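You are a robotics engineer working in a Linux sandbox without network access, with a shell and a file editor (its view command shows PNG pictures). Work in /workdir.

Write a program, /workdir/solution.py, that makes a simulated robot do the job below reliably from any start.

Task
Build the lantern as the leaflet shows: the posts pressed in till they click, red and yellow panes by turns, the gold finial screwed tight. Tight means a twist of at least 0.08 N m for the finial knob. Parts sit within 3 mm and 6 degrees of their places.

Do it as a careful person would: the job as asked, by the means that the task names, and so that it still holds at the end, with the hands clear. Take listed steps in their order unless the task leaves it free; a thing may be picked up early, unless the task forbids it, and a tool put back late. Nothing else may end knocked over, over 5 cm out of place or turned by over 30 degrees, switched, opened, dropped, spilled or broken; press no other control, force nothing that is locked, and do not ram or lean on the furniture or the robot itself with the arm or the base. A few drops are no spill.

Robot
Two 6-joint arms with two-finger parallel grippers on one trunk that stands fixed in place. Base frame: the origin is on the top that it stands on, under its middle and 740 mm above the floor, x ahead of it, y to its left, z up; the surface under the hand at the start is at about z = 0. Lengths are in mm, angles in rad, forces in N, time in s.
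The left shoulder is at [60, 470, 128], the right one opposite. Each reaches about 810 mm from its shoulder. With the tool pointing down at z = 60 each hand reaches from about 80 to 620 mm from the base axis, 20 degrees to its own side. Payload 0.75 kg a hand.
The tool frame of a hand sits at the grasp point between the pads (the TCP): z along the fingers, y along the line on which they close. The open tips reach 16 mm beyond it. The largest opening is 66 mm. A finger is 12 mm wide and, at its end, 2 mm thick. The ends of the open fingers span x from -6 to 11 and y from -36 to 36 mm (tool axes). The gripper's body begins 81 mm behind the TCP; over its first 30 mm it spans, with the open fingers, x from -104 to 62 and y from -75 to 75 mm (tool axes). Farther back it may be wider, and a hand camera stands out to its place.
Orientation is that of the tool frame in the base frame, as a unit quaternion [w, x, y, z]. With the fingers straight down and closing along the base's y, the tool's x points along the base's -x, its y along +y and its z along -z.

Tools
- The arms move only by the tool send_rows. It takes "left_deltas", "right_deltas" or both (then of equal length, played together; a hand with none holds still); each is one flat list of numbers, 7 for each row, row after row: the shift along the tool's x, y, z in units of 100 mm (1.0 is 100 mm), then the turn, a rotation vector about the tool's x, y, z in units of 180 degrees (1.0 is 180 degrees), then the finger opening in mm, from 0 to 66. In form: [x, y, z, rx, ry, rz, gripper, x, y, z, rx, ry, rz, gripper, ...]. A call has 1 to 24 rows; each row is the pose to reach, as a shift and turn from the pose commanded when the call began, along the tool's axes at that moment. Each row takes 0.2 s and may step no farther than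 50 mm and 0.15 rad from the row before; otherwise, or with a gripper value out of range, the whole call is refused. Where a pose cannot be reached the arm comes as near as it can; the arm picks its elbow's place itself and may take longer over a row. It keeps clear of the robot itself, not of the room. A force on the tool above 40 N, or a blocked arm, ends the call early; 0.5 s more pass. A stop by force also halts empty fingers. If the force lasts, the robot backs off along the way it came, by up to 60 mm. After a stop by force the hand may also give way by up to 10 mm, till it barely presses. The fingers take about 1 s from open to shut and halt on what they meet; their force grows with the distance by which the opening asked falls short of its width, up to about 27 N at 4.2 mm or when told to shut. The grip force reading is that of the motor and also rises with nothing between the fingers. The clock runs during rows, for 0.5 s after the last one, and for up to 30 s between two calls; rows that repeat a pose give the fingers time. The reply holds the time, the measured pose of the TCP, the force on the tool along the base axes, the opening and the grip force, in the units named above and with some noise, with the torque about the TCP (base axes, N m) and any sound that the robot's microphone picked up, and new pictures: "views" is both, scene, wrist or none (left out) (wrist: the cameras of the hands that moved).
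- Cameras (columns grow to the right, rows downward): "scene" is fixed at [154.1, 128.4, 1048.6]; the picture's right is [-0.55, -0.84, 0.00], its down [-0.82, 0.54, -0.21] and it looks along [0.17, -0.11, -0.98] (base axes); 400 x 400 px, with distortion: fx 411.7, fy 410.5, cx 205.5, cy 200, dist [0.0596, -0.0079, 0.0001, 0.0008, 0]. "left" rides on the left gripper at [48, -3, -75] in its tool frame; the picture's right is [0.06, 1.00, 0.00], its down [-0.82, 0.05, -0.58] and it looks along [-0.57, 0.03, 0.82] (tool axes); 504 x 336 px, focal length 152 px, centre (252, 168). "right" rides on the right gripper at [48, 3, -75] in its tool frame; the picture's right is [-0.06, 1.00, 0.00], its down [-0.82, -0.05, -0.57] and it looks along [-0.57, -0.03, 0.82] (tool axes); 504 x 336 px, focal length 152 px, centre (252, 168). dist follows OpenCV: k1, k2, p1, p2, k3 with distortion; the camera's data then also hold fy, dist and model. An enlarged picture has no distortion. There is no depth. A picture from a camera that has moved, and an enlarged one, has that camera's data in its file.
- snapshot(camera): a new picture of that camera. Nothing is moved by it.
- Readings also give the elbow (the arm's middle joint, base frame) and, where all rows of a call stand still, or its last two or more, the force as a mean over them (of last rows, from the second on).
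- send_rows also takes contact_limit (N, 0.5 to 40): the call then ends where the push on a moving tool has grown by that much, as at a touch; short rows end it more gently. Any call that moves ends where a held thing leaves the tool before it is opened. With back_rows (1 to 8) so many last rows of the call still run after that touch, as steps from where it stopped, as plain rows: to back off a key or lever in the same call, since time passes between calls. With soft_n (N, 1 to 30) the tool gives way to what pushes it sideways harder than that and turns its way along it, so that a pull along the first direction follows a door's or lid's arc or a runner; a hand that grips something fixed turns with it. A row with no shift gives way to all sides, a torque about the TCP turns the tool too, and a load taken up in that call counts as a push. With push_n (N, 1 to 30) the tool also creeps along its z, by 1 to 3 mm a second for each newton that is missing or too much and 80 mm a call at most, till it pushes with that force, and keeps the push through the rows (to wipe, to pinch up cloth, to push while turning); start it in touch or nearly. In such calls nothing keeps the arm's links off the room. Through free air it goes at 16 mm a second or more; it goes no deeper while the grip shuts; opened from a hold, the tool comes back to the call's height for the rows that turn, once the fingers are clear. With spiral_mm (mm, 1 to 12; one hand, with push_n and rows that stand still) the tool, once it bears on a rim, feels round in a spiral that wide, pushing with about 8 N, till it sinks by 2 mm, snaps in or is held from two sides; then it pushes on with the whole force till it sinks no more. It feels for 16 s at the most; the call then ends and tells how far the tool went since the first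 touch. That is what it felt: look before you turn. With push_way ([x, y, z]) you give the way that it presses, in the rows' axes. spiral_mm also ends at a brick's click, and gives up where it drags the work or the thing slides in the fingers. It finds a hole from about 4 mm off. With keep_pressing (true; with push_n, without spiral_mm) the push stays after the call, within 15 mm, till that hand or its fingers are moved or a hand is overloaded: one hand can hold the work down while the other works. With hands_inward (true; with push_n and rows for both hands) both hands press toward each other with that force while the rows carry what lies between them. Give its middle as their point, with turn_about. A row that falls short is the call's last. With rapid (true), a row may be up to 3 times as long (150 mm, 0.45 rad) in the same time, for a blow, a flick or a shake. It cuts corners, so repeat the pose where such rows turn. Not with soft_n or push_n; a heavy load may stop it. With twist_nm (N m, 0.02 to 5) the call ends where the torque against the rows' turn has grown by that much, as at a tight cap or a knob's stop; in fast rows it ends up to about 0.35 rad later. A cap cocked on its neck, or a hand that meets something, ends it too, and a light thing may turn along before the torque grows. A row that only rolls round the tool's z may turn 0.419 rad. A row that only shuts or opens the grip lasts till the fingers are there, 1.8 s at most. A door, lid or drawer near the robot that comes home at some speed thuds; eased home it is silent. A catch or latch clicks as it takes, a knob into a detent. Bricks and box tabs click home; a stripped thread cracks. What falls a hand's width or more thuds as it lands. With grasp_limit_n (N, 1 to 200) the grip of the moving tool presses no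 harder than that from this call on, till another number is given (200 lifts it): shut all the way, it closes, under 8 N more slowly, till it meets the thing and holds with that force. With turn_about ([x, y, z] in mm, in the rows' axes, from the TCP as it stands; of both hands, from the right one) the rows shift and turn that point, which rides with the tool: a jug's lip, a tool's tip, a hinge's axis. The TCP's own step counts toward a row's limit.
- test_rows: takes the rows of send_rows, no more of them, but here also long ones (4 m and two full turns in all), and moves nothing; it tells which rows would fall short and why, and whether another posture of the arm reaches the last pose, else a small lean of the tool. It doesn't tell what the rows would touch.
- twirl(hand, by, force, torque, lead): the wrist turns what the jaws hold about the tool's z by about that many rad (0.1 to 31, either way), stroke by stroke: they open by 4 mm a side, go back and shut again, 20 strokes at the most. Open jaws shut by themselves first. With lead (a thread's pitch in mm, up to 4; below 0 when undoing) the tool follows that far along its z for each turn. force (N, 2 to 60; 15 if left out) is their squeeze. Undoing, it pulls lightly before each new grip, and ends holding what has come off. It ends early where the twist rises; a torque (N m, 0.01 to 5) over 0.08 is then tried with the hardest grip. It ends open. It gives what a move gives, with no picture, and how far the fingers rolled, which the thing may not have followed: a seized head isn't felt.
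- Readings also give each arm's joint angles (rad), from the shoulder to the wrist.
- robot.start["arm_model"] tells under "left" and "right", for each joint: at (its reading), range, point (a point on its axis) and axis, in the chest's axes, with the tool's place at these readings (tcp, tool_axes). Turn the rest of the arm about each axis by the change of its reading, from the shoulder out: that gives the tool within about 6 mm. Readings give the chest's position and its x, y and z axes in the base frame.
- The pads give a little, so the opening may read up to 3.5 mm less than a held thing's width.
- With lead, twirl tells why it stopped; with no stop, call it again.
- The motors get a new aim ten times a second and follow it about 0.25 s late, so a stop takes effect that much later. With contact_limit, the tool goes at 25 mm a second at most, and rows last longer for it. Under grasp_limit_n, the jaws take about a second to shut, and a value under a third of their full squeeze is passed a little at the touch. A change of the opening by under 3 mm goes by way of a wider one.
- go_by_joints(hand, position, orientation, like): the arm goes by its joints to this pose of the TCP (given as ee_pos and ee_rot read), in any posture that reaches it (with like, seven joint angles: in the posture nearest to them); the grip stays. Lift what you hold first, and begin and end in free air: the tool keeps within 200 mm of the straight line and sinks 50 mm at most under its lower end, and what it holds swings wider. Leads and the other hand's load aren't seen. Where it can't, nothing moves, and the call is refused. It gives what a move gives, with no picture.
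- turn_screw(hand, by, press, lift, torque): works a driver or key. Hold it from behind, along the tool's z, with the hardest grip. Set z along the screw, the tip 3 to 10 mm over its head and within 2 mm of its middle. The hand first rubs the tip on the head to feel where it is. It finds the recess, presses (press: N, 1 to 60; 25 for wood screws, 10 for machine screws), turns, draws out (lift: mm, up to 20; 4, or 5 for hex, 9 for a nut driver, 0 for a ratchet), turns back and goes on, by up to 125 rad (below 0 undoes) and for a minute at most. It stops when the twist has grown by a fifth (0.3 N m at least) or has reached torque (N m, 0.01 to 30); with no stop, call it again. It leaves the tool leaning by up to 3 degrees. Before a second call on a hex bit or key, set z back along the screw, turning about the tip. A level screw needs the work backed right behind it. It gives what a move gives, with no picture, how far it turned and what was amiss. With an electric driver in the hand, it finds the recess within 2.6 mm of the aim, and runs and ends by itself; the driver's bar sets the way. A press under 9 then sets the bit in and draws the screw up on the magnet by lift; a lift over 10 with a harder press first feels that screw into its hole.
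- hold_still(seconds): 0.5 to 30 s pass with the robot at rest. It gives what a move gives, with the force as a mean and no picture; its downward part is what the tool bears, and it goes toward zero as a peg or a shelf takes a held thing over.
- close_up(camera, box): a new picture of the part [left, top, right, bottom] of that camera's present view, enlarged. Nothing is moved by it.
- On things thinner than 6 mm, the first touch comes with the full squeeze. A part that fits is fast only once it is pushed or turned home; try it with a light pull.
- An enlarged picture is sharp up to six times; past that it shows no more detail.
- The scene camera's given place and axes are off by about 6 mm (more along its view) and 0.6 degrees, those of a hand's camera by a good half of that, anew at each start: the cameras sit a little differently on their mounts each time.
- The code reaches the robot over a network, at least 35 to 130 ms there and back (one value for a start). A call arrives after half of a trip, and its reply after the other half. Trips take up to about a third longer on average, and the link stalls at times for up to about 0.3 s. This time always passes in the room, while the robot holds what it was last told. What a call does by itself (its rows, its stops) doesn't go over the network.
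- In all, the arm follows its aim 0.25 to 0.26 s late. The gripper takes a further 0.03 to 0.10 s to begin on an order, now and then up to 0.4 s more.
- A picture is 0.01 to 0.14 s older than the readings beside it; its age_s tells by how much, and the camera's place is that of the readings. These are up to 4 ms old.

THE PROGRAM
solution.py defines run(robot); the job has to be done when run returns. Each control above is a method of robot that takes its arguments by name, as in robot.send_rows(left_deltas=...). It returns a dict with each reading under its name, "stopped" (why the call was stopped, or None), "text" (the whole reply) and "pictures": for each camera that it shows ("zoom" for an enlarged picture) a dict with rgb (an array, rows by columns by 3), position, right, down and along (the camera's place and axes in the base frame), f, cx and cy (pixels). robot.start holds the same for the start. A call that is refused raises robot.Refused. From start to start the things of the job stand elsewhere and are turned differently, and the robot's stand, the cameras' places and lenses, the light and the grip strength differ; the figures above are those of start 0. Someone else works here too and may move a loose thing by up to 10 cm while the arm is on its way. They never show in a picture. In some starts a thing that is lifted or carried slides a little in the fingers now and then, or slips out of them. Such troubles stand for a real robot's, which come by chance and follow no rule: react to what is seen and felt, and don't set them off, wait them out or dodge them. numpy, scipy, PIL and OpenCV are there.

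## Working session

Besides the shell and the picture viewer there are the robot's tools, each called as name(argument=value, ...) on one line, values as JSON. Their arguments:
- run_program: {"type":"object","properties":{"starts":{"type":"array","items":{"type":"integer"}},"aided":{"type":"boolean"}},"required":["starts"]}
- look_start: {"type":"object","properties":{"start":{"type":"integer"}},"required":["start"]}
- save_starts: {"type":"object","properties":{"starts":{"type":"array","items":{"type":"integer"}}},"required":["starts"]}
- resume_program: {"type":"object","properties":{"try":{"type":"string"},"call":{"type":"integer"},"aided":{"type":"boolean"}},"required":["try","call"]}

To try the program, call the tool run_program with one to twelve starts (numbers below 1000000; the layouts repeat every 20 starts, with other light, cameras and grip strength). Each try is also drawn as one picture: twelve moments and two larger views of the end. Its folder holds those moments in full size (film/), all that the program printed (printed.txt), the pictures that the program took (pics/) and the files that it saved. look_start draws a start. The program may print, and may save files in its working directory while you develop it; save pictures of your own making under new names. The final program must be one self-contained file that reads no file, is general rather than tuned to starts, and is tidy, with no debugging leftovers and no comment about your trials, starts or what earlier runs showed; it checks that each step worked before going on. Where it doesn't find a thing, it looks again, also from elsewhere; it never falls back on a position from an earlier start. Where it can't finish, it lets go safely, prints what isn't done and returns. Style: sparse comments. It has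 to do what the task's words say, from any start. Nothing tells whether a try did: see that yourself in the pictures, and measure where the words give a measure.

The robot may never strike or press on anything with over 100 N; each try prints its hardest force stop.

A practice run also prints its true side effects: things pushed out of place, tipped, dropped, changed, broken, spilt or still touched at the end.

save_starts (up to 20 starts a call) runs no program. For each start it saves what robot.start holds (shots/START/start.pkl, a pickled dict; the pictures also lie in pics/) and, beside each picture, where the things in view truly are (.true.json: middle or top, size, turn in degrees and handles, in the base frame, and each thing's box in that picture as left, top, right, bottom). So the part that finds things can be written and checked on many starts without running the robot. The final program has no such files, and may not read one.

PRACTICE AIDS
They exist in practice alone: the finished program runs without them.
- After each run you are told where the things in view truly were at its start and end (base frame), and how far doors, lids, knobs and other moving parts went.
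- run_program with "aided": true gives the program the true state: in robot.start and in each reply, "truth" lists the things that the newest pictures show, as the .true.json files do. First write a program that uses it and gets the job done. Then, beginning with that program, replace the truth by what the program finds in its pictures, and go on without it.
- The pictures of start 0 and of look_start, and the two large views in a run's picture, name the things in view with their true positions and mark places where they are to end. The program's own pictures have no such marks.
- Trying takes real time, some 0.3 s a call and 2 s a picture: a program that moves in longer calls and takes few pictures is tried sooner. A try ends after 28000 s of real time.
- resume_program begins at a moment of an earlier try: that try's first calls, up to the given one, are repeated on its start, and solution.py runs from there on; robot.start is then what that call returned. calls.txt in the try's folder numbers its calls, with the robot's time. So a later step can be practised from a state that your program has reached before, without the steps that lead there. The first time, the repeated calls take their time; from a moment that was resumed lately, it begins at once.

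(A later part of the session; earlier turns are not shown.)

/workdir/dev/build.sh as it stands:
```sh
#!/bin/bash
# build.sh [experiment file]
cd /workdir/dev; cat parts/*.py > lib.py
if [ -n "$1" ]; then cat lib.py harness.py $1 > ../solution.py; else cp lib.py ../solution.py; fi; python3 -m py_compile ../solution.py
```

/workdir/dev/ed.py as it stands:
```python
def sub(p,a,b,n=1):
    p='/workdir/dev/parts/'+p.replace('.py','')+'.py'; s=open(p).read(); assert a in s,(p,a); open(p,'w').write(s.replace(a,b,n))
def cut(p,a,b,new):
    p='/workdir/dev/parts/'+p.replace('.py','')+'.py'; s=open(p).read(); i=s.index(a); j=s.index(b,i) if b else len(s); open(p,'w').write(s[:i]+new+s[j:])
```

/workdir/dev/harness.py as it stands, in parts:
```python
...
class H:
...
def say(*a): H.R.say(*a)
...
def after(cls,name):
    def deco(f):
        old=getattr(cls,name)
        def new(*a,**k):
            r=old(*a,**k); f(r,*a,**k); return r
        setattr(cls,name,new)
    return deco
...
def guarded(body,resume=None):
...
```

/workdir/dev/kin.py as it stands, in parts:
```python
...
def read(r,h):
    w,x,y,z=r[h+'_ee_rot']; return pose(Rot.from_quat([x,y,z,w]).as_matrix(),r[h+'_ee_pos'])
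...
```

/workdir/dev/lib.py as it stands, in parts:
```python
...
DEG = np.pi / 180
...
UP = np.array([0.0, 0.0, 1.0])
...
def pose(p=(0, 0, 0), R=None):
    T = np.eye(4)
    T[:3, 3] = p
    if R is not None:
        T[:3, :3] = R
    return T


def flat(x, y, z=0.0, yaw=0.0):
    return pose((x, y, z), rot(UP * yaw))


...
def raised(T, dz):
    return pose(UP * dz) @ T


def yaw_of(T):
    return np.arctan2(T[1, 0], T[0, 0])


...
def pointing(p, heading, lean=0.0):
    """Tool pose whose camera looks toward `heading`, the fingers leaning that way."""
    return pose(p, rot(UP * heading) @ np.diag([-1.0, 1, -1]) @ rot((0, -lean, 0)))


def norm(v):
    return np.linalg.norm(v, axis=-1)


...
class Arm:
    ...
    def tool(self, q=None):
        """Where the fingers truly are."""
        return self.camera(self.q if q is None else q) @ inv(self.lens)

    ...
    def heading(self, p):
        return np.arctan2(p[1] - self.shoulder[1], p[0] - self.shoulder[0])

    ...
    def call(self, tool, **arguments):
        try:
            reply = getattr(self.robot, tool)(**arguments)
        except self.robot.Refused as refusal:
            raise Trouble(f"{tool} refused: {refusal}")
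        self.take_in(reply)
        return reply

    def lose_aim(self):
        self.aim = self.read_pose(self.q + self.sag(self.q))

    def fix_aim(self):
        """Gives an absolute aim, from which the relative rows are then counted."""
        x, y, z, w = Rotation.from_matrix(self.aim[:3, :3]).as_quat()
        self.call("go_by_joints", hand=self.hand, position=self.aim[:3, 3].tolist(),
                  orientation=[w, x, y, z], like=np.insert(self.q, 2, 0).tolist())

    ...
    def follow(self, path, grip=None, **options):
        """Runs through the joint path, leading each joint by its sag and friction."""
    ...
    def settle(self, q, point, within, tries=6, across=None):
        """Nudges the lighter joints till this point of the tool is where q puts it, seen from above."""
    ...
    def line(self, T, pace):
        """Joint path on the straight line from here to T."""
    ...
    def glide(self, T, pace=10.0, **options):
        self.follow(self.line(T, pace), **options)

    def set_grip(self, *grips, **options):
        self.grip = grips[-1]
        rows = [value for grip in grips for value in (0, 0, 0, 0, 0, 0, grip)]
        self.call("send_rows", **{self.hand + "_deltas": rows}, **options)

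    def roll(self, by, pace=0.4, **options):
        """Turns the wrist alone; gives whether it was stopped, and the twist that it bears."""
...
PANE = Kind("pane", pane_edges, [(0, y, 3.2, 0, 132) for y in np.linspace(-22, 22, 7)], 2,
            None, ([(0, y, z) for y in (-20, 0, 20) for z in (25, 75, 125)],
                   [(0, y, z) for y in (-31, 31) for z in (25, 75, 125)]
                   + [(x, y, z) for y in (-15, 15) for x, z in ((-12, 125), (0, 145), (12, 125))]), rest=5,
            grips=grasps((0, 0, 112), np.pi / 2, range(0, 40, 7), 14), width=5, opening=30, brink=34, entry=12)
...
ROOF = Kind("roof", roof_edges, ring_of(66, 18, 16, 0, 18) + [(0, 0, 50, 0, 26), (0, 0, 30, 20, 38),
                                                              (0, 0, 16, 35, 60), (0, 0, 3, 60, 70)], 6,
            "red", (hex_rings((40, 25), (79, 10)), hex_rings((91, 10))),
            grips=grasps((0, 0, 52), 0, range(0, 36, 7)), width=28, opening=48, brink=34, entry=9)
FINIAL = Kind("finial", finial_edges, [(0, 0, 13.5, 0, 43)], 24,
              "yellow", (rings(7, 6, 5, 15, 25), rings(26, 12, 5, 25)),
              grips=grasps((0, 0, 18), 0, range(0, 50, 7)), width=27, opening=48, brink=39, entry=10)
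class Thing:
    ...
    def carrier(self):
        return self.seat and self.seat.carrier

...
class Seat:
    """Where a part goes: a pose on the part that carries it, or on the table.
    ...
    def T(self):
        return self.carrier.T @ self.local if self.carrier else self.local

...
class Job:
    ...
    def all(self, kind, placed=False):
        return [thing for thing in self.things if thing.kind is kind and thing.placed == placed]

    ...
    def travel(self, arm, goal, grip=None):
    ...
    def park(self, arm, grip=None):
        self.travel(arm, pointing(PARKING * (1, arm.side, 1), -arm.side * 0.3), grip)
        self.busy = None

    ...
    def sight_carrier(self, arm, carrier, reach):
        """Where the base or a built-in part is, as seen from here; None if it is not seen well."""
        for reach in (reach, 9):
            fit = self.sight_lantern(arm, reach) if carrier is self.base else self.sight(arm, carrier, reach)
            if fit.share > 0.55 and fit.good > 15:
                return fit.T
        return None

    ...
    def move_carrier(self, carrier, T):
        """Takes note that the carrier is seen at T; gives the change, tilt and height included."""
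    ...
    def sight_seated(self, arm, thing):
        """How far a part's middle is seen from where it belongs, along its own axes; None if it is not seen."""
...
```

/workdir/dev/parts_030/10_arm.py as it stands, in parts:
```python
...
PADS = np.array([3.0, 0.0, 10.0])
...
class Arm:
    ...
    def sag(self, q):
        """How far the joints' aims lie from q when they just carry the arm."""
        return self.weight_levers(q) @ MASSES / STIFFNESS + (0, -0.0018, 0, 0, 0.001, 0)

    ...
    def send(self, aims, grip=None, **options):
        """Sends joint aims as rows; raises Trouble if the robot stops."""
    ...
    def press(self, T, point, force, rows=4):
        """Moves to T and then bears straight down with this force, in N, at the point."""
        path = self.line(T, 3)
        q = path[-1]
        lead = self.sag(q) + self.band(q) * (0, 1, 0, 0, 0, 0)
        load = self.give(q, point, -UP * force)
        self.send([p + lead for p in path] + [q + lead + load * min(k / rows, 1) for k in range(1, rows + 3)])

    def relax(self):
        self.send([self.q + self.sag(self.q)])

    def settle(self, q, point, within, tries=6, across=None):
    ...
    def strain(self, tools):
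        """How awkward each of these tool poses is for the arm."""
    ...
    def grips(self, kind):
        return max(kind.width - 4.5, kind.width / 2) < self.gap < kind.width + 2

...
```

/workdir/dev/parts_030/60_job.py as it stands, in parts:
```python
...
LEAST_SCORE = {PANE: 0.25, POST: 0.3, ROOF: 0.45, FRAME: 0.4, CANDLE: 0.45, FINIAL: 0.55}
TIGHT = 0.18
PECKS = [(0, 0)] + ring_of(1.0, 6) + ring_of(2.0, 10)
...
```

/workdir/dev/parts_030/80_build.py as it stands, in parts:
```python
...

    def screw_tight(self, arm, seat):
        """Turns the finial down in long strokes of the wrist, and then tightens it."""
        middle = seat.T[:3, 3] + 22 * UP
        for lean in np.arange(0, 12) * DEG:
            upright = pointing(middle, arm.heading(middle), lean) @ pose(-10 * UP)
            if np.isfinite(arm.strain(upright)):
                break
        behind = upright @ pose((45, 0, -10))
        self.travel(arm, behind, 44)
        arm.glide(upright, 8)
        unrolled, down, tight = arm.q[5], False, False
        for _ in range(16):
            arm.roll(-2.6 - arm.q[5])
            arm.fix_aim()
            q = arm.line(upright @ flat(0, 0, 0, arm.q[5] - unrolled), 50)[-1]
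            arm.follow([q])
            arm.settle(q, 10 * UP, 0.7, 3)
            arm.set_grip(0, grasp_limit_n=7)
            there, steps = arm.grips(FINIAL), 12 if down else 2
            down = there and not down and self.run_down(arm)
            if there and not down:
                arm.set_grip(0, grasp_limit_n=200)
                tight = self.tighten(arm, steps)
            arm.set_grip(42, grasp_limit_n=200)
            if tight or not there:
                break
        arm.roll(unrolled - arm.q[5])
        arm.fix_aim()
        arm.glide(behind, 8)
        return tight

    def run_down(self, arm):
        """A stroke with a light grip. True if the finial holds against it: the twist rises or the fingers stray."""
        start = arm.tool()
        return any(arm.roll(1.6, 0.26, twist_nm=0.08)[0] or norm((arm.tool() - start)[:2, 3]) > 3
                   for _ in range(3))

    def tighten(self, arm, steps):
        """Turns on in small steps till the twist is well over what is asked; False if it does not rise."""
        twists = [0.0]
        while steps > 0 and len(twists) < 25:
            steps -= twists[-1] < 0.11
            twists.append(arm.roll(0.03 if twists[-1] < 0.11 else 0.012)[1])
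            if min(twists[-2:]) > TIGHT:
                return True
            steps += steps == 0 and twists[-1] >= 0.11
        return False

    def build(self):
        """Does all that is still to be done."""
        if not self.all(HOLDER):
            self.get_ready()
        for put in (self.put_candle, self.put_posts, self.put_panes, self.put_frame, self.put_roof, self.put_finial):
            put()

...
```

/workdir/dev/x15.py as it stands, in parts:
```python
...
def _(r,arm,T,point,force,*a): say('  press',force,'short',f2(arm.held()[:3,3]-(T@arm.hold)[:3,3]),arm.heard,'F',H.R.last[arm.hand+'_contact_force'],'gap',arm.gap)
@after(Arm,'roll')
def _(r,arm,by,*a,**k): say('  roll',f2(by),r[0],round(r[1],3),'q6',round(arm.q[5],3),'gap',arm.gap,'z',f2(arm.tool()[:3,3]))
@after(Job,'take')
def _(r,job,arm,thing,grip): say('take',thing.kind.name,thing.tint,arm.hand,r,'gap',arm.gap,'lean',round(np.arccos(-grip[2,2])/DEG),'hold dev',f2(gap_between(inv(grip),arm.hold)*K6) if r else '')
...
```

```bash
cd /workdir/dev; cat logger.py | head -50; grep -n "checkpoint 15" ../runs/031_start53/trace.txt ../runs/031_start50/trace.txt; cat > x16.py <<'E'
def f2(x): return np.round(x,2)
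def truth(arm,names=('finial','roof','frame')):
    r=H.R.snapshot(camera=arm.hand)
    return [(t['name'][:9],t['centre'],t['yaw'],t['tilt']) for t in r.get('truth',[]) if any(n in t['name'] for n in names)]
def prep(job,hand):
    arm=job.arms[hand=='right']; job.busy=arm; arm.lose_aim(); arm.fix_aim(); arm.grip=42
    seat=Seat(job.all(ROOF,True)[0],pose(60*UP),'stud')
    fin=job.all(FINIAL)[0]; fin.T=seat.T; fin.placed=True; fin.seat=seat
    return arm,seat
def body53(job):
    arm,seat=prep(job,'right'); job.move_carrier(seat.carrier,flat(285.45,-21.32,157,yaw_of(seat.carrier.T)))
    middle=seat.T[:3,3]+22*UP
    upright=pointing(middle,arm.heading(middle),0)@pose(-10*UP)
    job.travel(arm,upright@pose((45,0,-10)),44); arm.glide(upright,8); unrolled=arm.q[5]
    print(truth(arm))
    for lift,dx in ((8,0),(4,0),(0,0),(-2,0),(2,0),(6,0),(10,0),(2,3),(2,-3),(2,-6),(0,0),(4,0)):
        arm.roll(-2.6-arm.q[5]); arm.fix_aim()
        q=arm.line(raised(upright,lift)@flat(0,0,0,arm.q[5]-unrolled)@pose((dx,0,0)),50)[-1]
        arm.follow([q]); arm.settle(q,10*UP,.7,3); z0=arm.tool()[2,3]
        arm.set_grip(0,grasp_limit_n=7); g=arm.gap; p=arm.tool()[:3,3]; a=truth(arm,('finial',))
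        arm.roll(1.0,.26); b=truth(arm,('finial',))
        print(lift,dx,'z0 %.1f'%z0,f2(p),'gap',g,arm.gap,a,b)
        arm.set_grip(42,grasp_limit_n=200)
def body50(job):
    arm,seat=prep(job,'right')
    arm.roll(-arm.q[5]); arm.fix_aim(); arm.glide(arm.tool()@pose((45,0,-10)),8); job.park(arm)
    print(truth(arm,('pane','frame','finial')))
def run(robot):
    t=robot.start['time']
    (guarded(body50,'/workdir/runs/031_start50/cp_15.pkl') if t>1300 else guarded(body53,'/workdir/runs/031_start53/cp_15.pkl'))(robot)
E
./build.sh x16.py
```

```text
import pickle, time, numpy as np, cv2, tools
class Proxy:
    def __init__(s,robot):
        s._r=robot; s.start=robot.start; s.Refused=robot.Refused; s.t0=time.time(); s.offset=0; s.n=0; s.last=robot.start; s.truth=[]
        s._log=open('log.pkl','wb'); s._notes=open('notes.pkl','wb'); s._trace=open('trace.txt','w'); s._put('start',{},robot.start)
    def _put(s,n,k,r):
        pickle.dump((n,k,{a:b for a,b in r.items() if a!='pictures'}),s._log); s._log.flush()
    def __getattr__(s,n):
        f=getattr(s._r,n)
        def g(**k):
            s.n+=1
            r=f(**k); s._put(n,k,r)
            if 'time' in r: s.last=r
            if r.get('truth'): s.truth=r['truth'] if isinstance(r['truth'],list) else r['truth'].get('things',r['truth'])
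            if r.get('heard') or r.get('stopped'): s.say('   <%s>'%n,r.get('heard') or '',(r.get('stopped') or '')[:150])
            return r
        return g
    def calls(s): return s.n+s.offset
    def say(s,*a): print('[%d %.0fs]'%(s.calls(),s.last.get('time',0)),*a,file=s._trace,flush=True)
    def note(s,*a): tools.dump((s.calls(),)+a,s._notes); s._notes.flush()
    def save(s): s.say('real time',round(time.time()-s.t0),'cpu',round(time.process_time()))
../runs/031_start53/trace.txt:415:[716 1120s] checkpoint 15
../runs/031_start50/trace.txt:445:[742 1084s] checkpoint 15
```

resume_program(try="031_start50", call=893, aided=true)

```text
start 50: the program ran to its end; ended at 1338 s after 7 calls; force stops 0; side effects: none; picture: runs/032_start50/film.png
truly, at the start (base frame, mm): electric candle middle [551.0, 237.0, 36.0], turned -129.0 degrees; red pane middle [418.0, -300.0, 71.0], turned -91.0 degrees; yellow pane middle [413.0, -380.0, 71.0], turned -91.0 degrees; red pane middle [459.0, -301.0, 71.0], turned -91.0 degrees; yellow pane middle [458.0, -381.0, 71.0], turned -91.0 degrees; red pane middle [504.0, -302.0, 71.0], turned -91.0 degrees; yellow pane middle [503.0, -382.0, 71.0], turned -91.0 degrees; lantern frame middle [150.0, 222.0, 7.0], turned 59.0 degrees; lantern roof middle [85.0, -195.0, 35.0], turned 107.0 degrees; lantern post middle [404.0, 273.0, 79.0], turned 79.0 degrees; lantern post middle [394.0, 222.0, 79.0], turned 79.0 degrees; lantern post middle [385.0, 171.0, 79.0], turned 79.0 degrees; lantern post middle [455.0, 263.0, 79.0], turned 79.0 degrees; lantern post middle [446.0, 212.0, 79.0], turned 79.0 degrees; lantern post middle [436.0, 161.0, 79.0], turned 79.0 degrees; finial knob middle [402.0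, -150.0, 22.0], turned -36.0 degrees
truly, at the end (base frame, mm): electric candle middle [285.0, -71.0, 54.0], turned 156.0 degrees; red pane middle [314.0, -19.0, 84.0], turned -30.0 degrees; yellow pane middle [255.0, -19.0, 84.0], turned -150.0 degrees; red pane middle [225.0, -70.0, 84.0], turned -90.0 degrees; yellow pane middle [255.0, -121.0, 84.0], turned 150.0 degrees; red pane middle [315.0, -121.0, 84.0], turned -150.0 degrees; yellow pane middle [343.0, -70.0, 84.0], turned -90.0 degrees; lantern frame middle [285.0, -70.0, 159.0], turned 90.0 degrees; lantern roof middle [284.0, -70.0, 192.0], turned 28.0 degrees; lantern post middle [226.0, -104.0, 92.0], turned 30.0 degrees; lantern post middle [285.0, -138.0, 92.0], turned 30.0 degrees; lantern post middle [344.0, -104.0, 92.0], turned 61.0 degrees; lantern post middle [225.0, -36.0, 92.0], turned 47.0 degrees; lantern post middle [284.0, -2.0, 92.0], turned 61.0 degrees; finial knob middle [284.0, -70.0, 239.0], turned -46.0 degrees; front stop middle [264.0, 400.0, 30.0], turned -90.0 degrees
[('red pane', [314.0, -19.0, 84.0], -30.0, 0), ('yellow pa', [255.0, -19.0, 84.0], -150.0, 0), ('red pane', [225.0, -70.0, 84.0], -90.0, 0), ('yellow pa', [255.0, -121.0, 84.0], 150.0, 0), ('red pane', [315.0, -121.0, 84.0], -150.0, 0), ('yellow pa', [343.0, -70.0, 84.0], -90.0, 0), ('lantern f', [285.0, -70.0, 159.0], 90.0, 0), ('finial kn', [284.0, -70.0, 239.0], -46.0, 0)]
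```

resume_program(try="031_start53", call=760, aided=true)

```text
start 53: the program ran to its end; ended at 1318 s after 112 calls; force stops 0; side effects: none; picture: runs/033_start53/film.png
truly, at the start (base frame, mm): electric candle middle [518.0, -32.0, 36.0], turned -27.0 degrees; red pane middle [406.0, -224.0, 71.0], turned -74.0 degrees; yellow pane middle [425.0, -302.0, 71.0], turned -74.0 degrees; red pane middle [446.0, -212.0, 71.0], turned -74.0 degrees; yellow pane middle [468.0, -289.0, 71.0], turned -74.0 degrees; red pane middle [489.0, -200.0, 71.0], turned -74.0 degrees; yellow pane middle [511.0, -277.0, 71.0], turned -74.0 degrees; lantern frame middle [98.0, 205.0, 7.0], turned 75.0 degrees; lantern roof middle [197.0, -305.0, 35.0], turned 51.0 degrees; lantern post middle [356.0, 278.0, 79.0], turned 72.0 degrees; lantern post middle [340.0, 229.0, 79.0], turned 72.0 degrees; lantern post middle [325.0, 179.0, 79.0], turned 72.0 degrees; lantern post middle [406.0, 262.0, 79.0], turned 72.0 degrees; lantern post middle [390.0, 213.0, 79.0], turned 72.0 degrees; lantern post middle [374.0, 163.0, 79.0], turned 72.0 degrees; finial knob middle [448.0, -97.0, 22.0], turned 123.0 degrees
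truly, at the end (base frame, mm): red pane middle [315.0, 31.0, 84.0], turned -30.0 degrees; yellow pane middle [256.0, 31.0, 84.0], turned -150.0 degrees; red pane middle [226.0, -20.0, 84.0], turned -90.0 degrees; yellow pane middle [255.0, -71.0, 84.0], turned -30.0 degrees; red pane middle [315.0, -71.0, 84.0], turned -150.0 degrees; yellow pane middle [344.0, -20.0, 84.0], turned -90.0 degrees; lantern frame middle [285.0, -20.0, 159.0], turned 89.0 degrees; lantern roof middle [283.0, -23.0, 200.0], turned -43.0 degrees; lantern post middle [285.0, -88.0, 92.0], turned 29.0 degrees; lantern post middle [344.0, -54.0, 92.0], turned 61.0 degrees; lantern post middle [226.0, -54.0, 92.0], turned 46.0 degrees; lantern post middle [344.0, 14.0, 92.0], turned 30.0 degrees; lantern post middle [226.0, 14.0, 92.0], turned 45.0 degrees; lantern post middle [285.0, 48.0, 92.0], turned 60.0 degrees; finial knob middle [284.0, -20.0, 251.0], turned -175.0 degrees; lantern base middle [285.0, -20.0, 15.0], turned -90.0 degrees
[('lantern f', [286.0, -20.0, 159.0], 90.0, 0), ('lantern r', [286.0, -19.0, 192.0], 90.0, 0), ('finial kn', [286.0, -19.0, 245.0], 138.0, 0)]
8 0 z0 258.6 [285.85 -20.86 255.15] gap 25.9 25.9 [('finial kn', [286.0, -20.0, 245.0], 138.0, 0)] [('finial kn', [286.0, -20.0, 246.0], 81.0, 0)]
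4 0 z0 251.3 [285.05 -21.69 254.35] gap 26.1 26.1 [('finial kn', [286.0, -20.0, 245.0], 82.0, 0)] [('finial kn', [286.0, -19.0, 245.0], 25.0, 0)]
0 0 z0 248.3 [284.94 -21.81 250.18] gap 26.2 26.2 [('finial kn', [286.0, -20.0, 245.0], 25.0, 0)] [('finial kn', [286.0, -20.0, 248.0], -32.0, 0)]
-2 0 z0 250.1 [284.89 -21.74 250.25] gap 26.1 26.2 [('finial kn', [286.0, -20.0, 244.0], -32.0, 0)] [('finial kn', [286.0, -20.0, 244.0], -86.0, 0)]
2 0 z0 249.4 [285.02 -21.87 249.68] gap 25.9 25.9 [('finial kn', [286.0, -21.0, 245.0], -86.0, 0)] [('finial kn', [286.0, -20.0, 245.0], -143.0, 0)]
6 0 z0 247.7 [285.69 -21.18 246.42] gap 24.3 24.2 [('finial kn', [286.0, -20.0, 246.0], -142.0, 0)] [('finial kn', [286.0, -21.0, 253.0], 162.0, 1)]
10 0 z0 259.5 [285.61 -21.75 260.02] gap 26.1 26.1 [('finial kn', [286.0, -21.0, 253.0], 162.0, 1)] [('finial kn', [286.0, -20.0, 255.0], 105.0, 1)]
2 3 z0 249.0 [288.68 -20.26 249.22] gap 23.2 23.0 [('finial kn', [287.0, -21.0, 253.0], 105.0, 0)] [('finial kn', [287.0, -17.0, 253.0], 50.0, 0)]
2 -3 z0 250.8 [283.63 -23.92 250.72] gap 24.2 24.2 [('finial kn', [286.0, -22.0, 251.0], 52.0, 4)] [('finial kn', [284.0, -22.0, 253.0], -5.0, 4)]
2 -6 z0 257.3 [280.27 -23.83 253.96] gap 24.2 24.0 [('finial kn', [289.0, -18.0, 253.0], -4.0, 1)] [('finial kn', [288.0, -27.0, 256.0], -61.0, 0)]
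0 0 z0 248.7 [285.56 -21.1  249.98] gap 24.3 23.8 [('finial kn', [285.0, -20.0, 251.0], -62.0, 5)] [('finial kn', [285.0, -18.0, 251.0], -122.0, 4)]
4 0 z0 254.7 [284.95 -22.49 255.62] gap 25.9 26.1 [('finial kn', [285.0, -21.0, 252.0], -120.0, 4)] [('finial kn', [285.0, -19.0, 252.0], -176.0, 3)]
```

```bash
cd /workdir/dev; python3 - <<'E'
s=open('x16.py').read()
i=s.index("    job.travel(arm,upright@pose((45"); j=s.index("def body50")
s=s[:i]+'''    up=raised(upright,35)
    job.travel(arm,up,44)
    def series(name,n=8):
        out=[(round(arm.tool()[2,3],1),)]; qs=[arm.q.copy()]
        for k in range(n):
            arm.call('hold_still',seconds=.5); out.append((round(arm.tool()[2,3],1),)); qs.append(arm.q.copy())
        print(name,[o[0] for o in out],'F',H.R.last['right_contact_force'],'dq',f2(1e3*np.ptp(qs,axis=0)))
    series('arrived')
    arm.roll(-2.6-arm.q[5]); series('rolled')
    arm.fix_aim(); series('fixed')
    arm.roll(4.8); series('fast')
    arm.roll(-4.8,.26); series('slow')
    arm.roll(4.8,.12); series('slower')
    arm.roll(-4.8); arm.fix_aim(); arm.follow([arm.q+(0,.001,-.001,0,.001,0)]); series('follow')
    arm.set_grip(20); series('grip')
'''+s[j:]
open('x17.py','w').write(s)
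E
./build.sh x17.py
```

```text
(no output)
```

resume_program(try="031_start53", call=760)

```text
start 53: the program ran to its end; ended at 1189 s after 1 calls; force stops 0; side effects: none; picture: runs/034_start53/film.png
truly, at the start (base frame, mm): electric candle middle [518.0, -32.0, 36.0], turned -27.0 degrees; red pane middle [406.0, -224.0, 71.0], turned -74.0 degrees; yellow pane middle [425.0, -302.0, 71.0], turned -74.0 degrees; red pane middle [446.0, -212.0, 71.0], turned -74.0 degrees; yellow pane middle [468.0, -289.0, 71.0], turned -74.0 degrees; red pane middle [489.0, -200.0, 71.0], turned -74.0 degrees; yellow pane middle [511.0, -277.0, 71.0], turned -74.0 degrees; lantern frame middle [98.0, 205.0, 7.0], turned 75.0 degrees; lantern roof middle [197.0, -305.0, 35.0], turned 51.0 degrees; lantern post middle [356.0, 278.0, 79.0], turned 72.0 degrees; lantern post middle [340.0, 229.0, 79.0], turned 72.0 degrees; lantern post middle [325.0, 179.0, 79.0], turned 72.0 degrees; lantern post middle [406.0, 262.0, 79.0], turned 72.0 degrees; lantern post middle [390.0, 213.0, 79.0], turned 72.0 degrees; lantern post middle [374.0, 163.0, 79.0], turned 72.0 degrees; finial knob middle [448.0, -97.0, 22.0], turned 123.0 degrees
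truly, at the end (base frame, mm): red pane middle [315.0, 31.0, 84.0], turned -30.0 degrees; yellow pane middle [256.0, 31.0, 84.0], turned -150.0 degrees; red pane middle [226.0, -20.0, 84.0], turned -90.0 degrees; yellow pane middle [255.0, -71.0, 84.0], turned -30.0 degrees; lantern frame middle [286.0, -20.0, 159.0], turned 90.0 degrees; lantern roof middle [286.0, -19.0, 192.0], turned 90.0 degrees; lantern post middle [226.0, -54.0, 92.0], turned 46.0 degrees; lantern post middle [344.0, 14.0, 92.0], turned 30.0 degrees; lantern post middle [226.0, 14.0, 92.0], turned 45.0 degrees; lantern post middle [285.0, 48.0, 92.0], turned 60.0 degrees; finial knob middle [286.0, -19.0, 245.0], turned 138.0 degrees; front stop middle [264.0, 450.0, 30.0], turned -90.0 degrees; small yellow cup middle [350.0, 422.0, 30.0], turned -65.0 degrees; yellow price ticket middle [216.0, 450.0, 23.0], turned -90.0 degrees; lantern base middle [285.0, -20.0, 15.0], turned -90.0 degrees; front stop middle [264.0, 518.0, 30.0], turned -90.0 degrees
<run_path>.Trouble: out of the right arm's reach
```

```bash
cd /workdir/dev; python3 - <<'E'
s=open('x17.py').read()
s=s.replace('''    up=raised(upright,35)
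    job.travel(arm,up,44)
''','''    job.travel(arm,upright@pose((45,0,-10)),44); arm.glide(upright,8)
''').replace("arm.set_grip(20)","arm.set_grip(36)")
open('x17.py','w').write(s)
E
./build.sh x17.py
```

```text
(no output)
```

resume_program(try="031_start53", call=760)

```text
start 53: the program ran to its end; ended at 1252 s after 49 calls; force stops 0; side effects: none; picture: runs/035_start53/film.png
truly, at the start (base frame, mm): electric candle middle [518.0, -32.0, 36.0], turned -27.0 degrees; red pane middle [406.0, -224.0, 71.0], turned -74.0 degrees; yellow pane middle [425.0, -302.0, 71.0], turned -74.0 degrees; red pane middle [446.0, -212.0, 71.0], turned -74.0 degrees; yellow pane middle [468.0, -289.0, 71.0], turned -74.0 degrees; red pane middle [489.0, -200.0, 71.0], turned -74.0 degrees; yellow pane middle [511.0, -277.0, 71.0], turned -74.0 degrees; lantern frame middle [98.0, 205.0, 7.0], turned 75.0 degrees; lantern roof middle [197.0, -305.0, 35.0], turned 51.0 degrees; lantern post middle [356.0, 278.0, 79.0], turned 72.0 degrees; lantern post middle [340.0, 229.0, 79.0], turned 72.0 degrees; lantern post middle [325.0, 179.0, 79.0], turned 72.0 degrees; lantern post middle [406.0, 262.0, 79.0], turned 72.0 degrees; lantern post middle [390.0, 213.0, 79.0], turned 72.0 degrees; lantern post middle [374.0, 163.0, 79.0], turned 72.0 degrees; finial knob middle [448.0, -97.0, 22.0], turned 123.0 degrees
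truly, at the end (base frame, mm): red pane middle [315.0, 31.0, 84.0], turned -30.0 degrees; yellow pane middle [256.0, 31.0, 84.0], turned -150.0 degrees; red pane middle [226.0, -20.0, 84.0], turned -90.0 degrees; yellow pane middle [255.0, -71.0, 84.0], turned -30.0 degrees; lantern frame middle [286.0, -20.0, 159.0], turned 90.0 degrees; lantern roof middle [286.0, -19.0, 192.0], turned 90.0 degrees; lantern post middle [226.0, -54.0, 92.0], turned 46.0 degrees; lantern post middle [344.0, 14.0, 92.0], turned 30.0 degrees; lantern post middle [226.0, 14.0, 92.0], turned 45.0 degrees; lantern post middle [285.0, 48.0, 92.0], turned 60.0 degrees; finial knob middle [286.0, -19.0, 245.0], turned 138.0 degrees; lantern base middle [285.0, -20.0, 15.0], turned -90.0 degrees; front stop middle [264.0, 450.0, 30.0], turned -90.0 degrees; small yellow cup middle [350.0, 422.0, 30.0], turned -65.0 degrees; yellow price ticket middle [216.0, 450.0, 23.0], turned -90.0 degrees; front stop middle [264.0, 518.0, 30.0], turned -90.0 degrees
arrived [np.float64(250.6), np.float64(250.6), np.float64(250.5), np.float64(250.5), np.float64(250.4), np.float64(250.4), np.float64(250.4), np.float64(250.4), np.float64(250.3)] F [3.7, 7.1, 3.9] dq [0.28 1.71 4.08 0.11 2.1  0.  ]
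rolled [np.float64(247.0), np.float64(247.3), np.float64(247.6), np.float64(247.8), np.float64(248.1), np.float64(248.4), np.float64(248.5), np.float64(248.6), np.float64(248.9)] F [-0.2, -2.2, -1.5] dq [0.62 1.86 4.65 0.23 1.57 0.  ]
fixed [np.float64(250.4), np.float64(251.5), np.float64(251.7), np.float64(251.9), np.float64(251.9), np.float64(252.0), np.float64(252.2), np.float64(252.3), np.float64(252.4)] F [-3.3, -5.6, -3.8] dq [0.28 0.46 7.36 0.1  4.44 0.  ]
fast [np.float64(249.0), np.float64(249.1), np.float64(249.1), np.float64(249.1), np.float64(249.1), np.float64(249.2), np.float64(249.4), np.float64(249.4), np.float64(249.5)] F [2.6, 4.2, 1.8] dq [0.21 1.96 1.94 0.08 0.55 0.  ]
slow [np.float64(253.1), np.float64(253.1), np.float64(253.1), np.float64(253.1), np.float64(253.1), np.float64(253.1), np.float64(253.1), np.float64(253.1), np.float64(253.1)] F [-2.6, -3.4, -1.5] dq [0.21 0.5  0.96 0.07 0.36 2.  ]
<run_path>.Trouble: send_rows refused: deltas must be a list of 7 to 168 entries
```

```bash
cd /workdir/dev; python3 - <<'E'
s=open('x17.py').read()
i=s.index("    def series"); j=s.index("def body50")
s=s[:i]+'''    def series(name,n=10):
        out=['%.1f'%arm.tool()[2,3]]; t0=H.R.last['time']
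        for k in range(n):
            arm.call('hold_still',seconds=.5+.037*k); out.append('%.1f:%.1f/%.0f'%(H.R.last['time']-t0,arm.tool()[2,3],H.R.last['right_contact_force'][1]))
        print(name,*out)
    def fast(name,n=10):
        print(name,*['%.1f'%H.R.close_up(camera='right',box=[0,0,84,56])['pictures']['zoom']['position'][2] for k in range(n)])
    series('arrived')
    arm.roll(-2.6-arm.q[5]); fast('rolled'); series('rolled',5)
    arm.fix_aim(); fast('fixed',5); series('fixed',5)
    for k in range(6):
        arm.roll(.8,.2); print('%.1f'%arm.tool()[2,3],f2(arm.q*1e3),H.R.last['right_contact_force'])
    for k in range(6):
        arm.set_grip(42); print('still %.1f'%arm.tool()[2,3],f2(arm.q*1e3),H.R.last['right_contact_force'])
'''+s[j:]
open('x17.py','w').write(s)
E
./build.sh x17.py
```

```text
(no output)
```

resume_program(try="031_start53", call=760)

```text
start 53: the program ran to its end; ended at 1243 s after 53 calls; force stops 0; side effects: none; picture: runs/036_start53/film.png
truly, at the start (base frame, mm): electric candle middle [518.0, -32.0, 36.0], turned -27.0 degrees; red pane middle [406.0, -224.0, 71.0], turned -74.0 degrees; yellow pane middle [425.0, -302.0, 71.0], turned -74.0 degrees; red pane middle [446.0, -212.0, 71.0], turned -74.0 degrees; yellow pane middle [468.0, -289.0, 71.0], turned -74.0 degrees; red pane middle [489.0, -200.0, 71.0], turned -74.0 degrees; yellow pane middle [511.0, -277.0, 71.0], turned -74.0 degrees; lantern frame middle [98.0, 205.0, 7.0], turned 75.0 degrees; lantern roof middle [197.0, -305.0, 35.0], turned 51.0 degrees; lantern post middle [356.0, 278.0, 79.0], turned 72.0 degrees; lantern post middle [340.0, 229.0, 79.0], turned 72.0 degrees; lantern post middle [325.0, 179.0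, 79.0], turned 72.0 degrees; lantern post middle [406.0, 262.0, 79.0], turned 72.0 degrees; lantern post middle [390.0, 213.0, 79.0], turned 72.0 degrees; lantern post middle [374.0, 163.0, 79.0], turned 72.0 degrees; finial knob middle [448.0, -97.0, 22.0], turned 123.0 degrees
truly, at the end (base frame, mm): red pane middle [315.0, 31.0, 84.0], turned -30.0 degrees; yellow pane middle [256.0, 31.0, 84.0], turned -150.0 degrees; red pane middle [226.0, -20.0, 84.0], turned -90.0 degrees; yellow pane middle [255.0, -71.0, 84.0], turned -30.0 degrees; lantern frame middle [286.0, -20.0, 159.0], turned 90.0 degrees; lantern roof middle [286.0, -19.0, 192.0], turned 90.0 degrees; lantern post middle [226.0, -54.0, 92.0], turned 46.0 degrees; lantern post middle [344.0, 14.0, 92.0], turned 30.0 degrees; lantern post middle [226.0, 14.0, 92.0], turned 45.0 degrees; lantern post middle [285.0, 48.0, 92.0], turned 60.0 degrees; finial knob middle [286.0, -19.0, 245.0], turned 138.0 degrees; lantern base middle [285.0, -20.0, 15.0], turned -90.0 degrees; front stop middle [264.0, 450.0, 30.0], turned -90.0 degrees; small yellow cup middle [350.0, 422.0, 30.0], turned -65.0 degrees; yellow price ticket middle [216.0, 450.0, 23.0], turned -90.0 degrees; front stop middle [264.0, 518.0, 30.0], turned -90.0 degrees
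arrived 249.7 1.2:249.5/12 2.3:249.5/11 3.5:249.5/10 4.7:249.4/9 6.0:249.3/10 7.3:249.4/7 8.6:249.5/7 10.0:249.5/7 11.4:249.4/6 12.9:249.5/6
rolled 325.0 325.0 325.0 325.0 325.0 325.0 325.0 325.0 325.0 325.0
rolled 251.4 2.4:251.4/-2 3.5:251.5/-2 4.7:251.5/-1 6.0:251.5/-2 7.2:251.6/-1
fixed 325.2 325.2 325.2 325.2 325.2
fixed 251.6 1.7:251.7/-1 2.9:251.7/-2 4.1:251.7/-0 5.3:251.7/-1 6.5:251.7/-1
254.0 [ 1104.46   611.09   574.14    15.8   1916.12 -1808.  ] [4.6, 8.3, 5.9]
252.6 [ 1105.01   611.2    578.92    17.    1914.76 -1009.  ] [-6.2, -12.6, -8.2]
254.3 [1105.59  611.46  572.22   17.22 1921.95 -206.  ] [-6.8, -14.4, -8.3]
251.9 [1105.07  612.5   579.15   17.03 1913.54  597.  ] [5.7, 10.1, 5.9]
253.1 [1105.08  611.44  576.53   17.03 1916.37 1393.  ] [-6.4, -13.1, -8.3]
253.4 [1104.9   613.2   572.43   18.96 1916.42 2192.  ] [3.8, 6.1, 6.0]
still 255.5 [1105.05  612.89  565.46   19.02 1923.67 2197.  ] [-8.4, -15.6, -10.3]
still 255.4 [1105.05  613.45  564.51   19.02 1924.05 2197.  ] [-8.3, -15.4, -8.0]
still 255.5 [1105.05  613.61  563.95   19.02 1925.21 2197.  ] [-7.0, -13.9, -6.8]
still 255.5 [1104.41  613.72  563.8    20.78 1924.94 2197.  ] [-6.9, -13.7, -8.3]
still 255.5 [1104.41  613.72  563.8    20.78 1924.94 2197.  ] [-6.5, -13.1, -7.2]
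still 255.6 [1104.41  614.31  562.49   20.78 1925.42 2197.  ] [-6.1, -11.5, -6.9]
```

```bash
cd /workdir/dev; cat > e41.py <<'E'
from ed import *
cut('80_build.py','    def screw_tight','    def tighten','''    def screw_tight(self, arm, seat):
        """Turns the finial down in long strokes of the wrist, and then tightens it."""
        middle = seat.T[:3, 3] + 24 * UP
        for lean in np.arange(0, 12) * DEG:
            upright = pointing(middle, arm.heading(middle), lean) @ pose(-10 * UP)
            if np.isfinite(arm.strain(upright)):
                break
        behind = upright @ pose((45, 0, -8))
        self.travel(arm, behind, 44)
        arm.glide(upright, 8)
        unrolled, tight = arm.q[5], False
        for _ in range(16):
            arm.roll(-2.6 - arm.q[5])
            arm.fix_aim()
            q = arm.line(upright @ flat(0, 0, 0, arm.q[5] - unrolled), 50)[-1]
            arm.follow([q])
            arm.settle(q, 10 * UP, 0.7, 3)
            arm.set_grip(0, grasp_limit_n=14)
            there = arm.grips(FINIAL)
            tight = there and self.stroke(arm)
            arm.relax(42, grasp_limit_n=200)
            if tight or not there:
                break
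        arm.roll(unrolled - arm.q[5])
        arm.fix_aim()
        arm.glide(behind, 8)
        return tight

    def stroke(self, arm):
        """One slow stroke on the finial, bearing down so that the loose roof stays put; True once it is tight."""
        arm.press(arm.tool(), PADS, 5, 2)
        start = arm.tool()
        while arm.q[5] < 2 and norm((arm.tool() - start)[:2, 3]) < 5:
            stopped, twist = arm.roll(min(1.2, 2.2 - arm.q[5]), 0.055, twist_nm=0.06)
            if stopped or twist > 0.11:
                arm.set_grip(0, grasp_limit_n=200)
                if self.tighten(arm, 4):
                    return True
                arm.set_grip(0, grasp_limit_n=14)
        return False

''')
sub('10_arm.py','''    def relax(self):
        self.send([self.q + self.sag(self.q)])
''','''    def relax(self, grip=None, **options):
        self.send([self.q + self.sag(self.q)], grip, **options)
''')
E
python3 e41.py; python3 - <<'E'
s=open('/workdir/dev/x16.py').read()
i=s.index("    middle=seat.T"); j=s.index("def body50")
s=s[:i]+"    print(job.screw_tight(arm,seat)); job.park(arm)\n"+s[j:]
s=s.replace("def run(robot)",'''@after(Arm,'roll')
def _(r,arm,by,*a,**k): say('roll %.2f'%by,r[0],'%.3f q6 %.3f'%(r[1],arm.q[5]),arm.gap,np.round(arm.tool()[:3,3],1),*['%s %s %d/%d'%(t[0][::8],[int(v) for v in t[1]],t[2],t[3]) for t in truth(arm,('finial','roof'))])
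def run(robot)''')
open('/workdir/dev/x18.py','w').write(s)
E
./build.sh x18.py
```

```text
(no output)
```

resume_program(try="031_start53", call=760, aided=true)

```text
start 53: the program ran to its end; ended at 1545 s after 155 calls; force stops 0; side effects: none; picture: runs/037_start53/film.png
truly, at the start (base frame, mm): electric candle middle [518.0, -32.0, 36.0], turned -27.0 degrees; red pane middle [406.0, -224.0, 71.0], turned -74.0 degrees; yellow pane middle [425.0, -302.0, 71.0], turned -74.0 degrees; red pane middle [446.0, -212.0, 71.0], turned -74.0 degrees; yellow pane middle [468.0, -289.0, 71.0], turned -74.0 degrees; red pane middle [489.0, -200.0, 71.0], turned -74.0 degrees; yellow pane middle [511.0, -277.0, 71.0], turned -74.0 degrees; lantern frame middle [98.0, 205.0, 7.0], turned 75.0 degrees; lantern roof middle [197.0, -305.0, 35.0], turned 51.0 degrees; lantern post middle [356.0, 278.0, 79.0], turned 72.0 degrees; lantern post middle [340.0, 229.0, 79.0], turned 72.0 degrees; lantern post middle [325.0, 179.0, 79.0], turned 72.0 degrees; lantern post middle [406.0, 262.0, 79.0], turned 72.0 degrees; lantern post middle [390.0, 213.0, 79.0], turned 72.0 degrees; lantern post middle [374.0, 163.0, 79.0], turned 72.0 degrees; finial knob middle [448.0, -97.0, 22.0], turned 123.0 degrees
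truly, at the end (base frame, mm): red pane middle [315.0, 31.0, 84.0], turned -30.0 degrees; yellow pane middle [256.0, 31.0, 84.0], turned -150.0 degrees; red pane middle [227.0, -19.0, 84.0], turned -90.0 degrees; yellow pane middle [256.0, -70.0, 84.0], turned -30.0 degrees; red pane middle [315.0, -70.0, 84.0], turned -150.0 degrees; lantern frame middle [285.0, -20.0, 159.0], turned 89.0 degrees; lantern roof middle [286.0, -20.0, 192.0], turned 88.0 degrees; lantern post middle [285.0, -88.0, 92.0], turned 29.0 degrees; lantern post middle [344.0, -54.0, 92.0], turned 61.0 degrees; lantern post middle [226.0, -53.0, 92.0], turned 46.0 degrees; lantern post middle [344.0, 14.0, 92.0], turned 30.0 degrees; lantern post middle [227.0, 15.0, 92.0], turned 45.0 degrees; lantern post middle [286.0, 48.0, 92.0], turned 60.0 degrees; finial knob middle [285.0, -20.0, 239.0], turned 136.0 degrees; front stop middle [264.0, 450.0, 30.0], turned -90.0 degrees; small yellow cup middle [350.0, 422.0, 30.0], turned -65.0 degrees
True
```

```bash
cd /workdir; cat $(ls -d runs/* | tail -1)/trace.txt | cut -d']' -f2- | sed 's/  */ /g' | cut -c1-125
```

```text
 roll -2.58 False -0.020 q6 -2.602 44.5 [286.5 -21.5 247.6] lr [286, -19, 192] 90/0 fn [286, -19, 245] 138/0
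 roll 1.20 False 0.091 q6 -1.408 25.8 [285. -22.4 248.4] lr [286, -20, 192] 90/0 fn [286, -20, 245] 68/0
 roll 1.20 False 0.084 q6 -0.211 25.8 [283.9 -21.8 247.9] lr [286, -20, 192] 90/0 fn [286, -20, 244] 0/0
 roll 1.20 False 0.024 q6 0.991 25.8 [284. -20.8 247.1] lr [286, -20, 192] 90/0 fn [286, -20, 244] -70/0
 roll 1.20 False 0.053 q6 2.192 25.8 [284.8 -20.3 246.5] lr [286, -20, 192] 90/0 fn [286, -20, 244] -139/0
 roll -4.79 False -0.122 q6 -2.599 41.8 [285. -20.6 241.3] lr [286, -20, 192] 90/0 fn [286, -20, 244] -139/0
 roll 1.20 False 0.018 q6 -1.403 25.8 [285.3 -21.8 247. ] lr [286, -19, 192] 90/0 fn [286, -19, 244] 155/0
 roll 1.20 False -0.012 q6 -0.202 25.8 [284.1 -20.8 245.7] lr [286, -19, 192] 90/0 fn [286, -19, 244] 87/0
 roll 1.20 False 0.018 q6 0.991 23.4 [284.6 -20. 241.7] lr [286, -19, 192] 89/0 fn [286, -19, 243] 18/0
 roll 1.20 False 0.096 q6 2.197 23.4 [284.6 -20.5 241.8] lr [286, -19, 193] 89/0 fn [286, -19, 244] -51/0
 roll -4.80 False -0.010 q6 -2.601 42.2 [284.3 -21.6 242.6] lr [286, -19, 192] 89/0 fn [286, -19, 243] -51/0
 roll 1.20 False 0.064 q6 -1.410 23.7 [284.3 -21.7 242.3] lr [286, -20, 192] 89/0 fn [286, -20, 243] -115/0
 roll 1.20 False 0.082 q6 -0.208 23.5 [283.9 -21. 241.8] lr [286, -19, 192] 89/0 fn [286, -19, 243] 176/0
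 roll 1.20 False 0.091 q6 0.991 23.4 [284.4 -20.6 241.1] lr [286, -19, 192] 89/0 fn [286, -19, 243] 108/0
 roll 1.20 False 0.074 q6 2.190 23.2 [284.7 -20.9 240.7] lr [286, -19, 192] 89/0 fn [286, -19, 242] 39/0
 roll -4.79 False -0.044 q6 -2.599 42.2 [283.9 -21.6 241.7] lr [286, -20, 192] 89/0 fn [286, -20, 242] 39/0
 roll 1.20 False 0.091 q6 -1.410 25.8 [285.8 -22.1 247. ] lr [286, -19, 192] 89/0 fn [286, -19, 242] -26/0
 roll 1.20 False 0.074 q6 -0.213 25.8 [283.8 -21.2 245.5] lr [286, -19, 192] 89/0 fn [286, -19, 242] -93/0
 roll 1.20 False 0.064 q6 0.993 25.8 [283.7 -20. 244.6] lr [286, -19, 192] 89/0 fn [286, -19, 242] -162/0
 roll 1.20 False -0.022 q6 2.194 25.8 [284.8 -19.5 244.1] lr [286, -19, 192] 89/0 fn [286, -19, 242] 130/0
 roll -4.80 False -0.030 q6 -2.602 41.8 [284.4 -20.1 249. ] lr [286, -19, 192] 89/0 fn [286, -19, 242] 130/0
 roll 1.20 False -0.021 q6 -1.414 25.8 [284.7 -21.8 249.7] lr [286, -20, 192] 89/0 fn [286, -20, 242] 66/0
 roll 1.20 False 0.091 q6 -0.215 25.8 [284.1 -21.4 249.2] lr [286, -20, 192] 89/0 fn [286, -20, 241] -3/0
 roll 1.20 False -0.011 q6 0.986 25.8 [284.3 -20.4 248.7] lr [286, -19, 192] 89/0 fn [286, -19, 241] -71/0
 roll 1.20 False -0.022 q6 2.190 25.8 [284.9 -20.2 247.8] lr [286, -19, 192] 89/0 fn [286, -19, 241] -140/0
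 roll -4.79 False -0.041 q6 -2.599 41.8 [285.1 -20.8 249.5] lr [286, -19, 192] 89/0 fn [286, -19, 241] -140/0
 roll 1.20 False -0.021 q6 -1.415 25.8 [286. -22.1 244.3] lr [287, -19, 192] 89/0 fn [287, -19, 241] 155/0
 roll 1.20 False 0.071 q6 -0.211 25.8 [284.1 -21.5 243.1] lr [286, -19, 192] 89/0 fn [286, -19, 241] 87/0
 roll 1.20 False 0.093 q6 0.988 23.8 [284.3 -20. 240.2] lr [286, -19, 192] 89/0 fn [286, -19, 240] 20/0
 roll 1.20 False 0.044 q6 2.192 23.7 [284.7 -20.2 239.8] lr [286, -19, 192] 89/0 fn [286, -19, 240] -49/0
 roll -4.80 False 0.051 q6 -2.601 41.8 [284.8 -21.3 242. ] lr [286, -19, 192] 89/0 fn [286, -19, 240] -49/0
 roll 1.20 False 0.017 q6 -1.414 25.8 [285.2 -21.5 243.4] lr [286, -19, 192] 89/0 fn [286, -19, 240] -115/0
 roll 1.20 False -0.020 q6 -0.213 25.8 [283.9 -20.8 241.9] lr [286, -19, 192] 89/0 fn [286, -19, 240] 177/0
 roll 1.20 False -0.012 q6 0.990 23.8 [284.1 -19.7 240. ] lr [286, -19, 192] 89/0 fn [286, -19, 240] 109/0
 roll 1.20 False 0.073 q6 2.189 23.8 [284.5 -19.6 239.5] lr [286, -19, 192] 89/0 fn [286, -19, 239] 40/0
 roll -4.79 False -0.041 q6 -2.602 41.8 [284.4 -20.8 241.7] lr [286, -19, 192] 89/0 fn [286, -19, 239] 40/0
 roll 1.20 False -0.008 q6 -1.407 25.8 [285.3 -21.2 250.5] lr [286, -19, 192] 89/0 fn [286, -19, 239] -25/0
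 roll 1.20 False -0.030 q6 -0.206 25.8 [284. -20.8 249.7] lr [286, -19, 192] 89/0 fn [286, -19, 239] -93/0
 roll 1.20 False -0.030 q6 0.990 25.8 [284.1 -19.8 248.8] lr [286, -19, 192] 89/0 fn [286, -19, 239] -161/0
 <send_rows> stopped in row 15 (right hand): the torque grew by the amount asked; the commanded pose is now the measured one
 roll 1.20 True -0.150 q6 1.751 25.8 [284.4 -19.8 248.4] lr [286, -19, 192] 89/0 fn [286, -19, 239] 155/0
 roll 0.03 False 0.011 q6 1.766 25.4 [284.1 -20. 248.4] lr [286, -19, 192] 88/0 fn [286, -19, 239] 154/0
 roll 0.03 False 0.089 q6 1.791 25.4 [283.7 -20.6 248.6] lr [285, -20, 192] 88/0 fn [285, -20, 239] 153/0
 roll 0.03 False 0.091 q6 1.822 25.4 [283.8 -20.3 248.5] lr [286, -20, 192] 88/0 fn [286, -19, 239] 151/0
 roll 0.03 False 0.099 q6 1.845 25.4 [283.9 -20.5 248.6] lr [286, -20, 192] 88/0 fn [286, -19, 239] 149/0
 roll 0.35 False 0.140 q6 2.190 25.8 [284. -20.5 248.4] lr [285, -20, 192] 87/0 fn [285, -20, 239] 135/0
 roll 0.03 False 0.359 q6 2.203 25.4 [283.9 -20.5 248.5] lr [285, -20, 192] 87/0 fn [286, -19, 239] 135/0
 roll 0.01 False 0.410 q6 2.211 25.4 [284.1 -20.2 248.5] lr [286, -19, 192] 87/0 fn [286, -19, 239] 135/0
 roll -2.23 False -0.010 q6 -0.031 42.4 [283. -20.7 247.9] lr [286, -20, 192] 88/0 fn [285, -20, 239] 136/0
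 real time 818 cpu 2
```

```bash
cd /workdir/dev; cat > e42.py <<'E'
from ed import *
cut('80_build.py','    def stroke','    def build','''    def stroke(self, arm):
        """One slow stroke, bearing down so that the loose roof stays put; True once the finial is tight."""
        start = arm.tool()
        arm.press(start, PADS, 4, 2)
        for _ in range(8):
            stopped, twist = arm.roll(min(1.2, 2.2 - arm.q[5]), 0.055, twist_nm=0.06)
            if (stopped or twist > 0.13) and self.tighten(arm):
                return True
            if arm.q[5] > 2 or norm((arm.tool() - start)[:2, 3]) > 5:
                break
        return False

    def tighten(self, arm):
        """Turns on in small steps, with a hard grip, up to the thread's end; False if the finial turns freely."""
        arm.set_grip(0, grasp_limit_n=200)
        arm.press(arm.tool(), PADS, 4, 2)
        twists = [0.0]
        while len(twists) < 7 or (max(twists[-6:]) > TIGHT and len(twists) < 32):
            twists.append(arm.roll(0.014)[1])
            if min(twists[-2:]) > 3 * TIGHT or twists[-1] > 4 * TIGHT:
                return True
        arm.set_grip(0, grasp_limit_n=14)
        return len(twists) == 32 and np.median(twists) > 1.7 * TIGHT

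''')
sub('60_job.py','TIGHT = 0.18','TIGHT = 0.08')
sub('80_build.py','seat.T[:3, 3] + 24 * UP','seat.T[:3, 3] + 25 * UP')
E
python3 e42.py; cat > x19.py <<'E'
def f2(x): return np.round(x,2)
def body(job):
    arm=job.arms[1] if abs(job.arms[1].gap-22)<3 else job.arms[0]
    pane=min(job.all(PANE,True),key=lambda p:norm(p.T[:2,3]-(320.5,-122.3)))
    job.move_carrier(job.base,job.sight_carrier(arm,job.base,2))
    print(arm.hand,[('%.1f'%job.sight_seated(arm,pane)[0]) for k in range(8)])
    for k in range(6):
        arm.call('hold_still',seconds=1.3); print('%.1f'%job.sight_seated(arm,pane)[0],end=' ')
run=guarded(body,'/workdir/runs/031_start50/cp_13.pkl')
E
./build.sh x19.py; sed -n '617,623p' ../runs/031_start50/calls.txt | cut -c1-100
```

```text
617 919.8 s close_up
618 920.9 s send_rows
619 924.1 s send_rows
620 924.1 s close_up
621 924.4 s close_up
622 925.4 s send_rows
623 926.1 s send_rows
```

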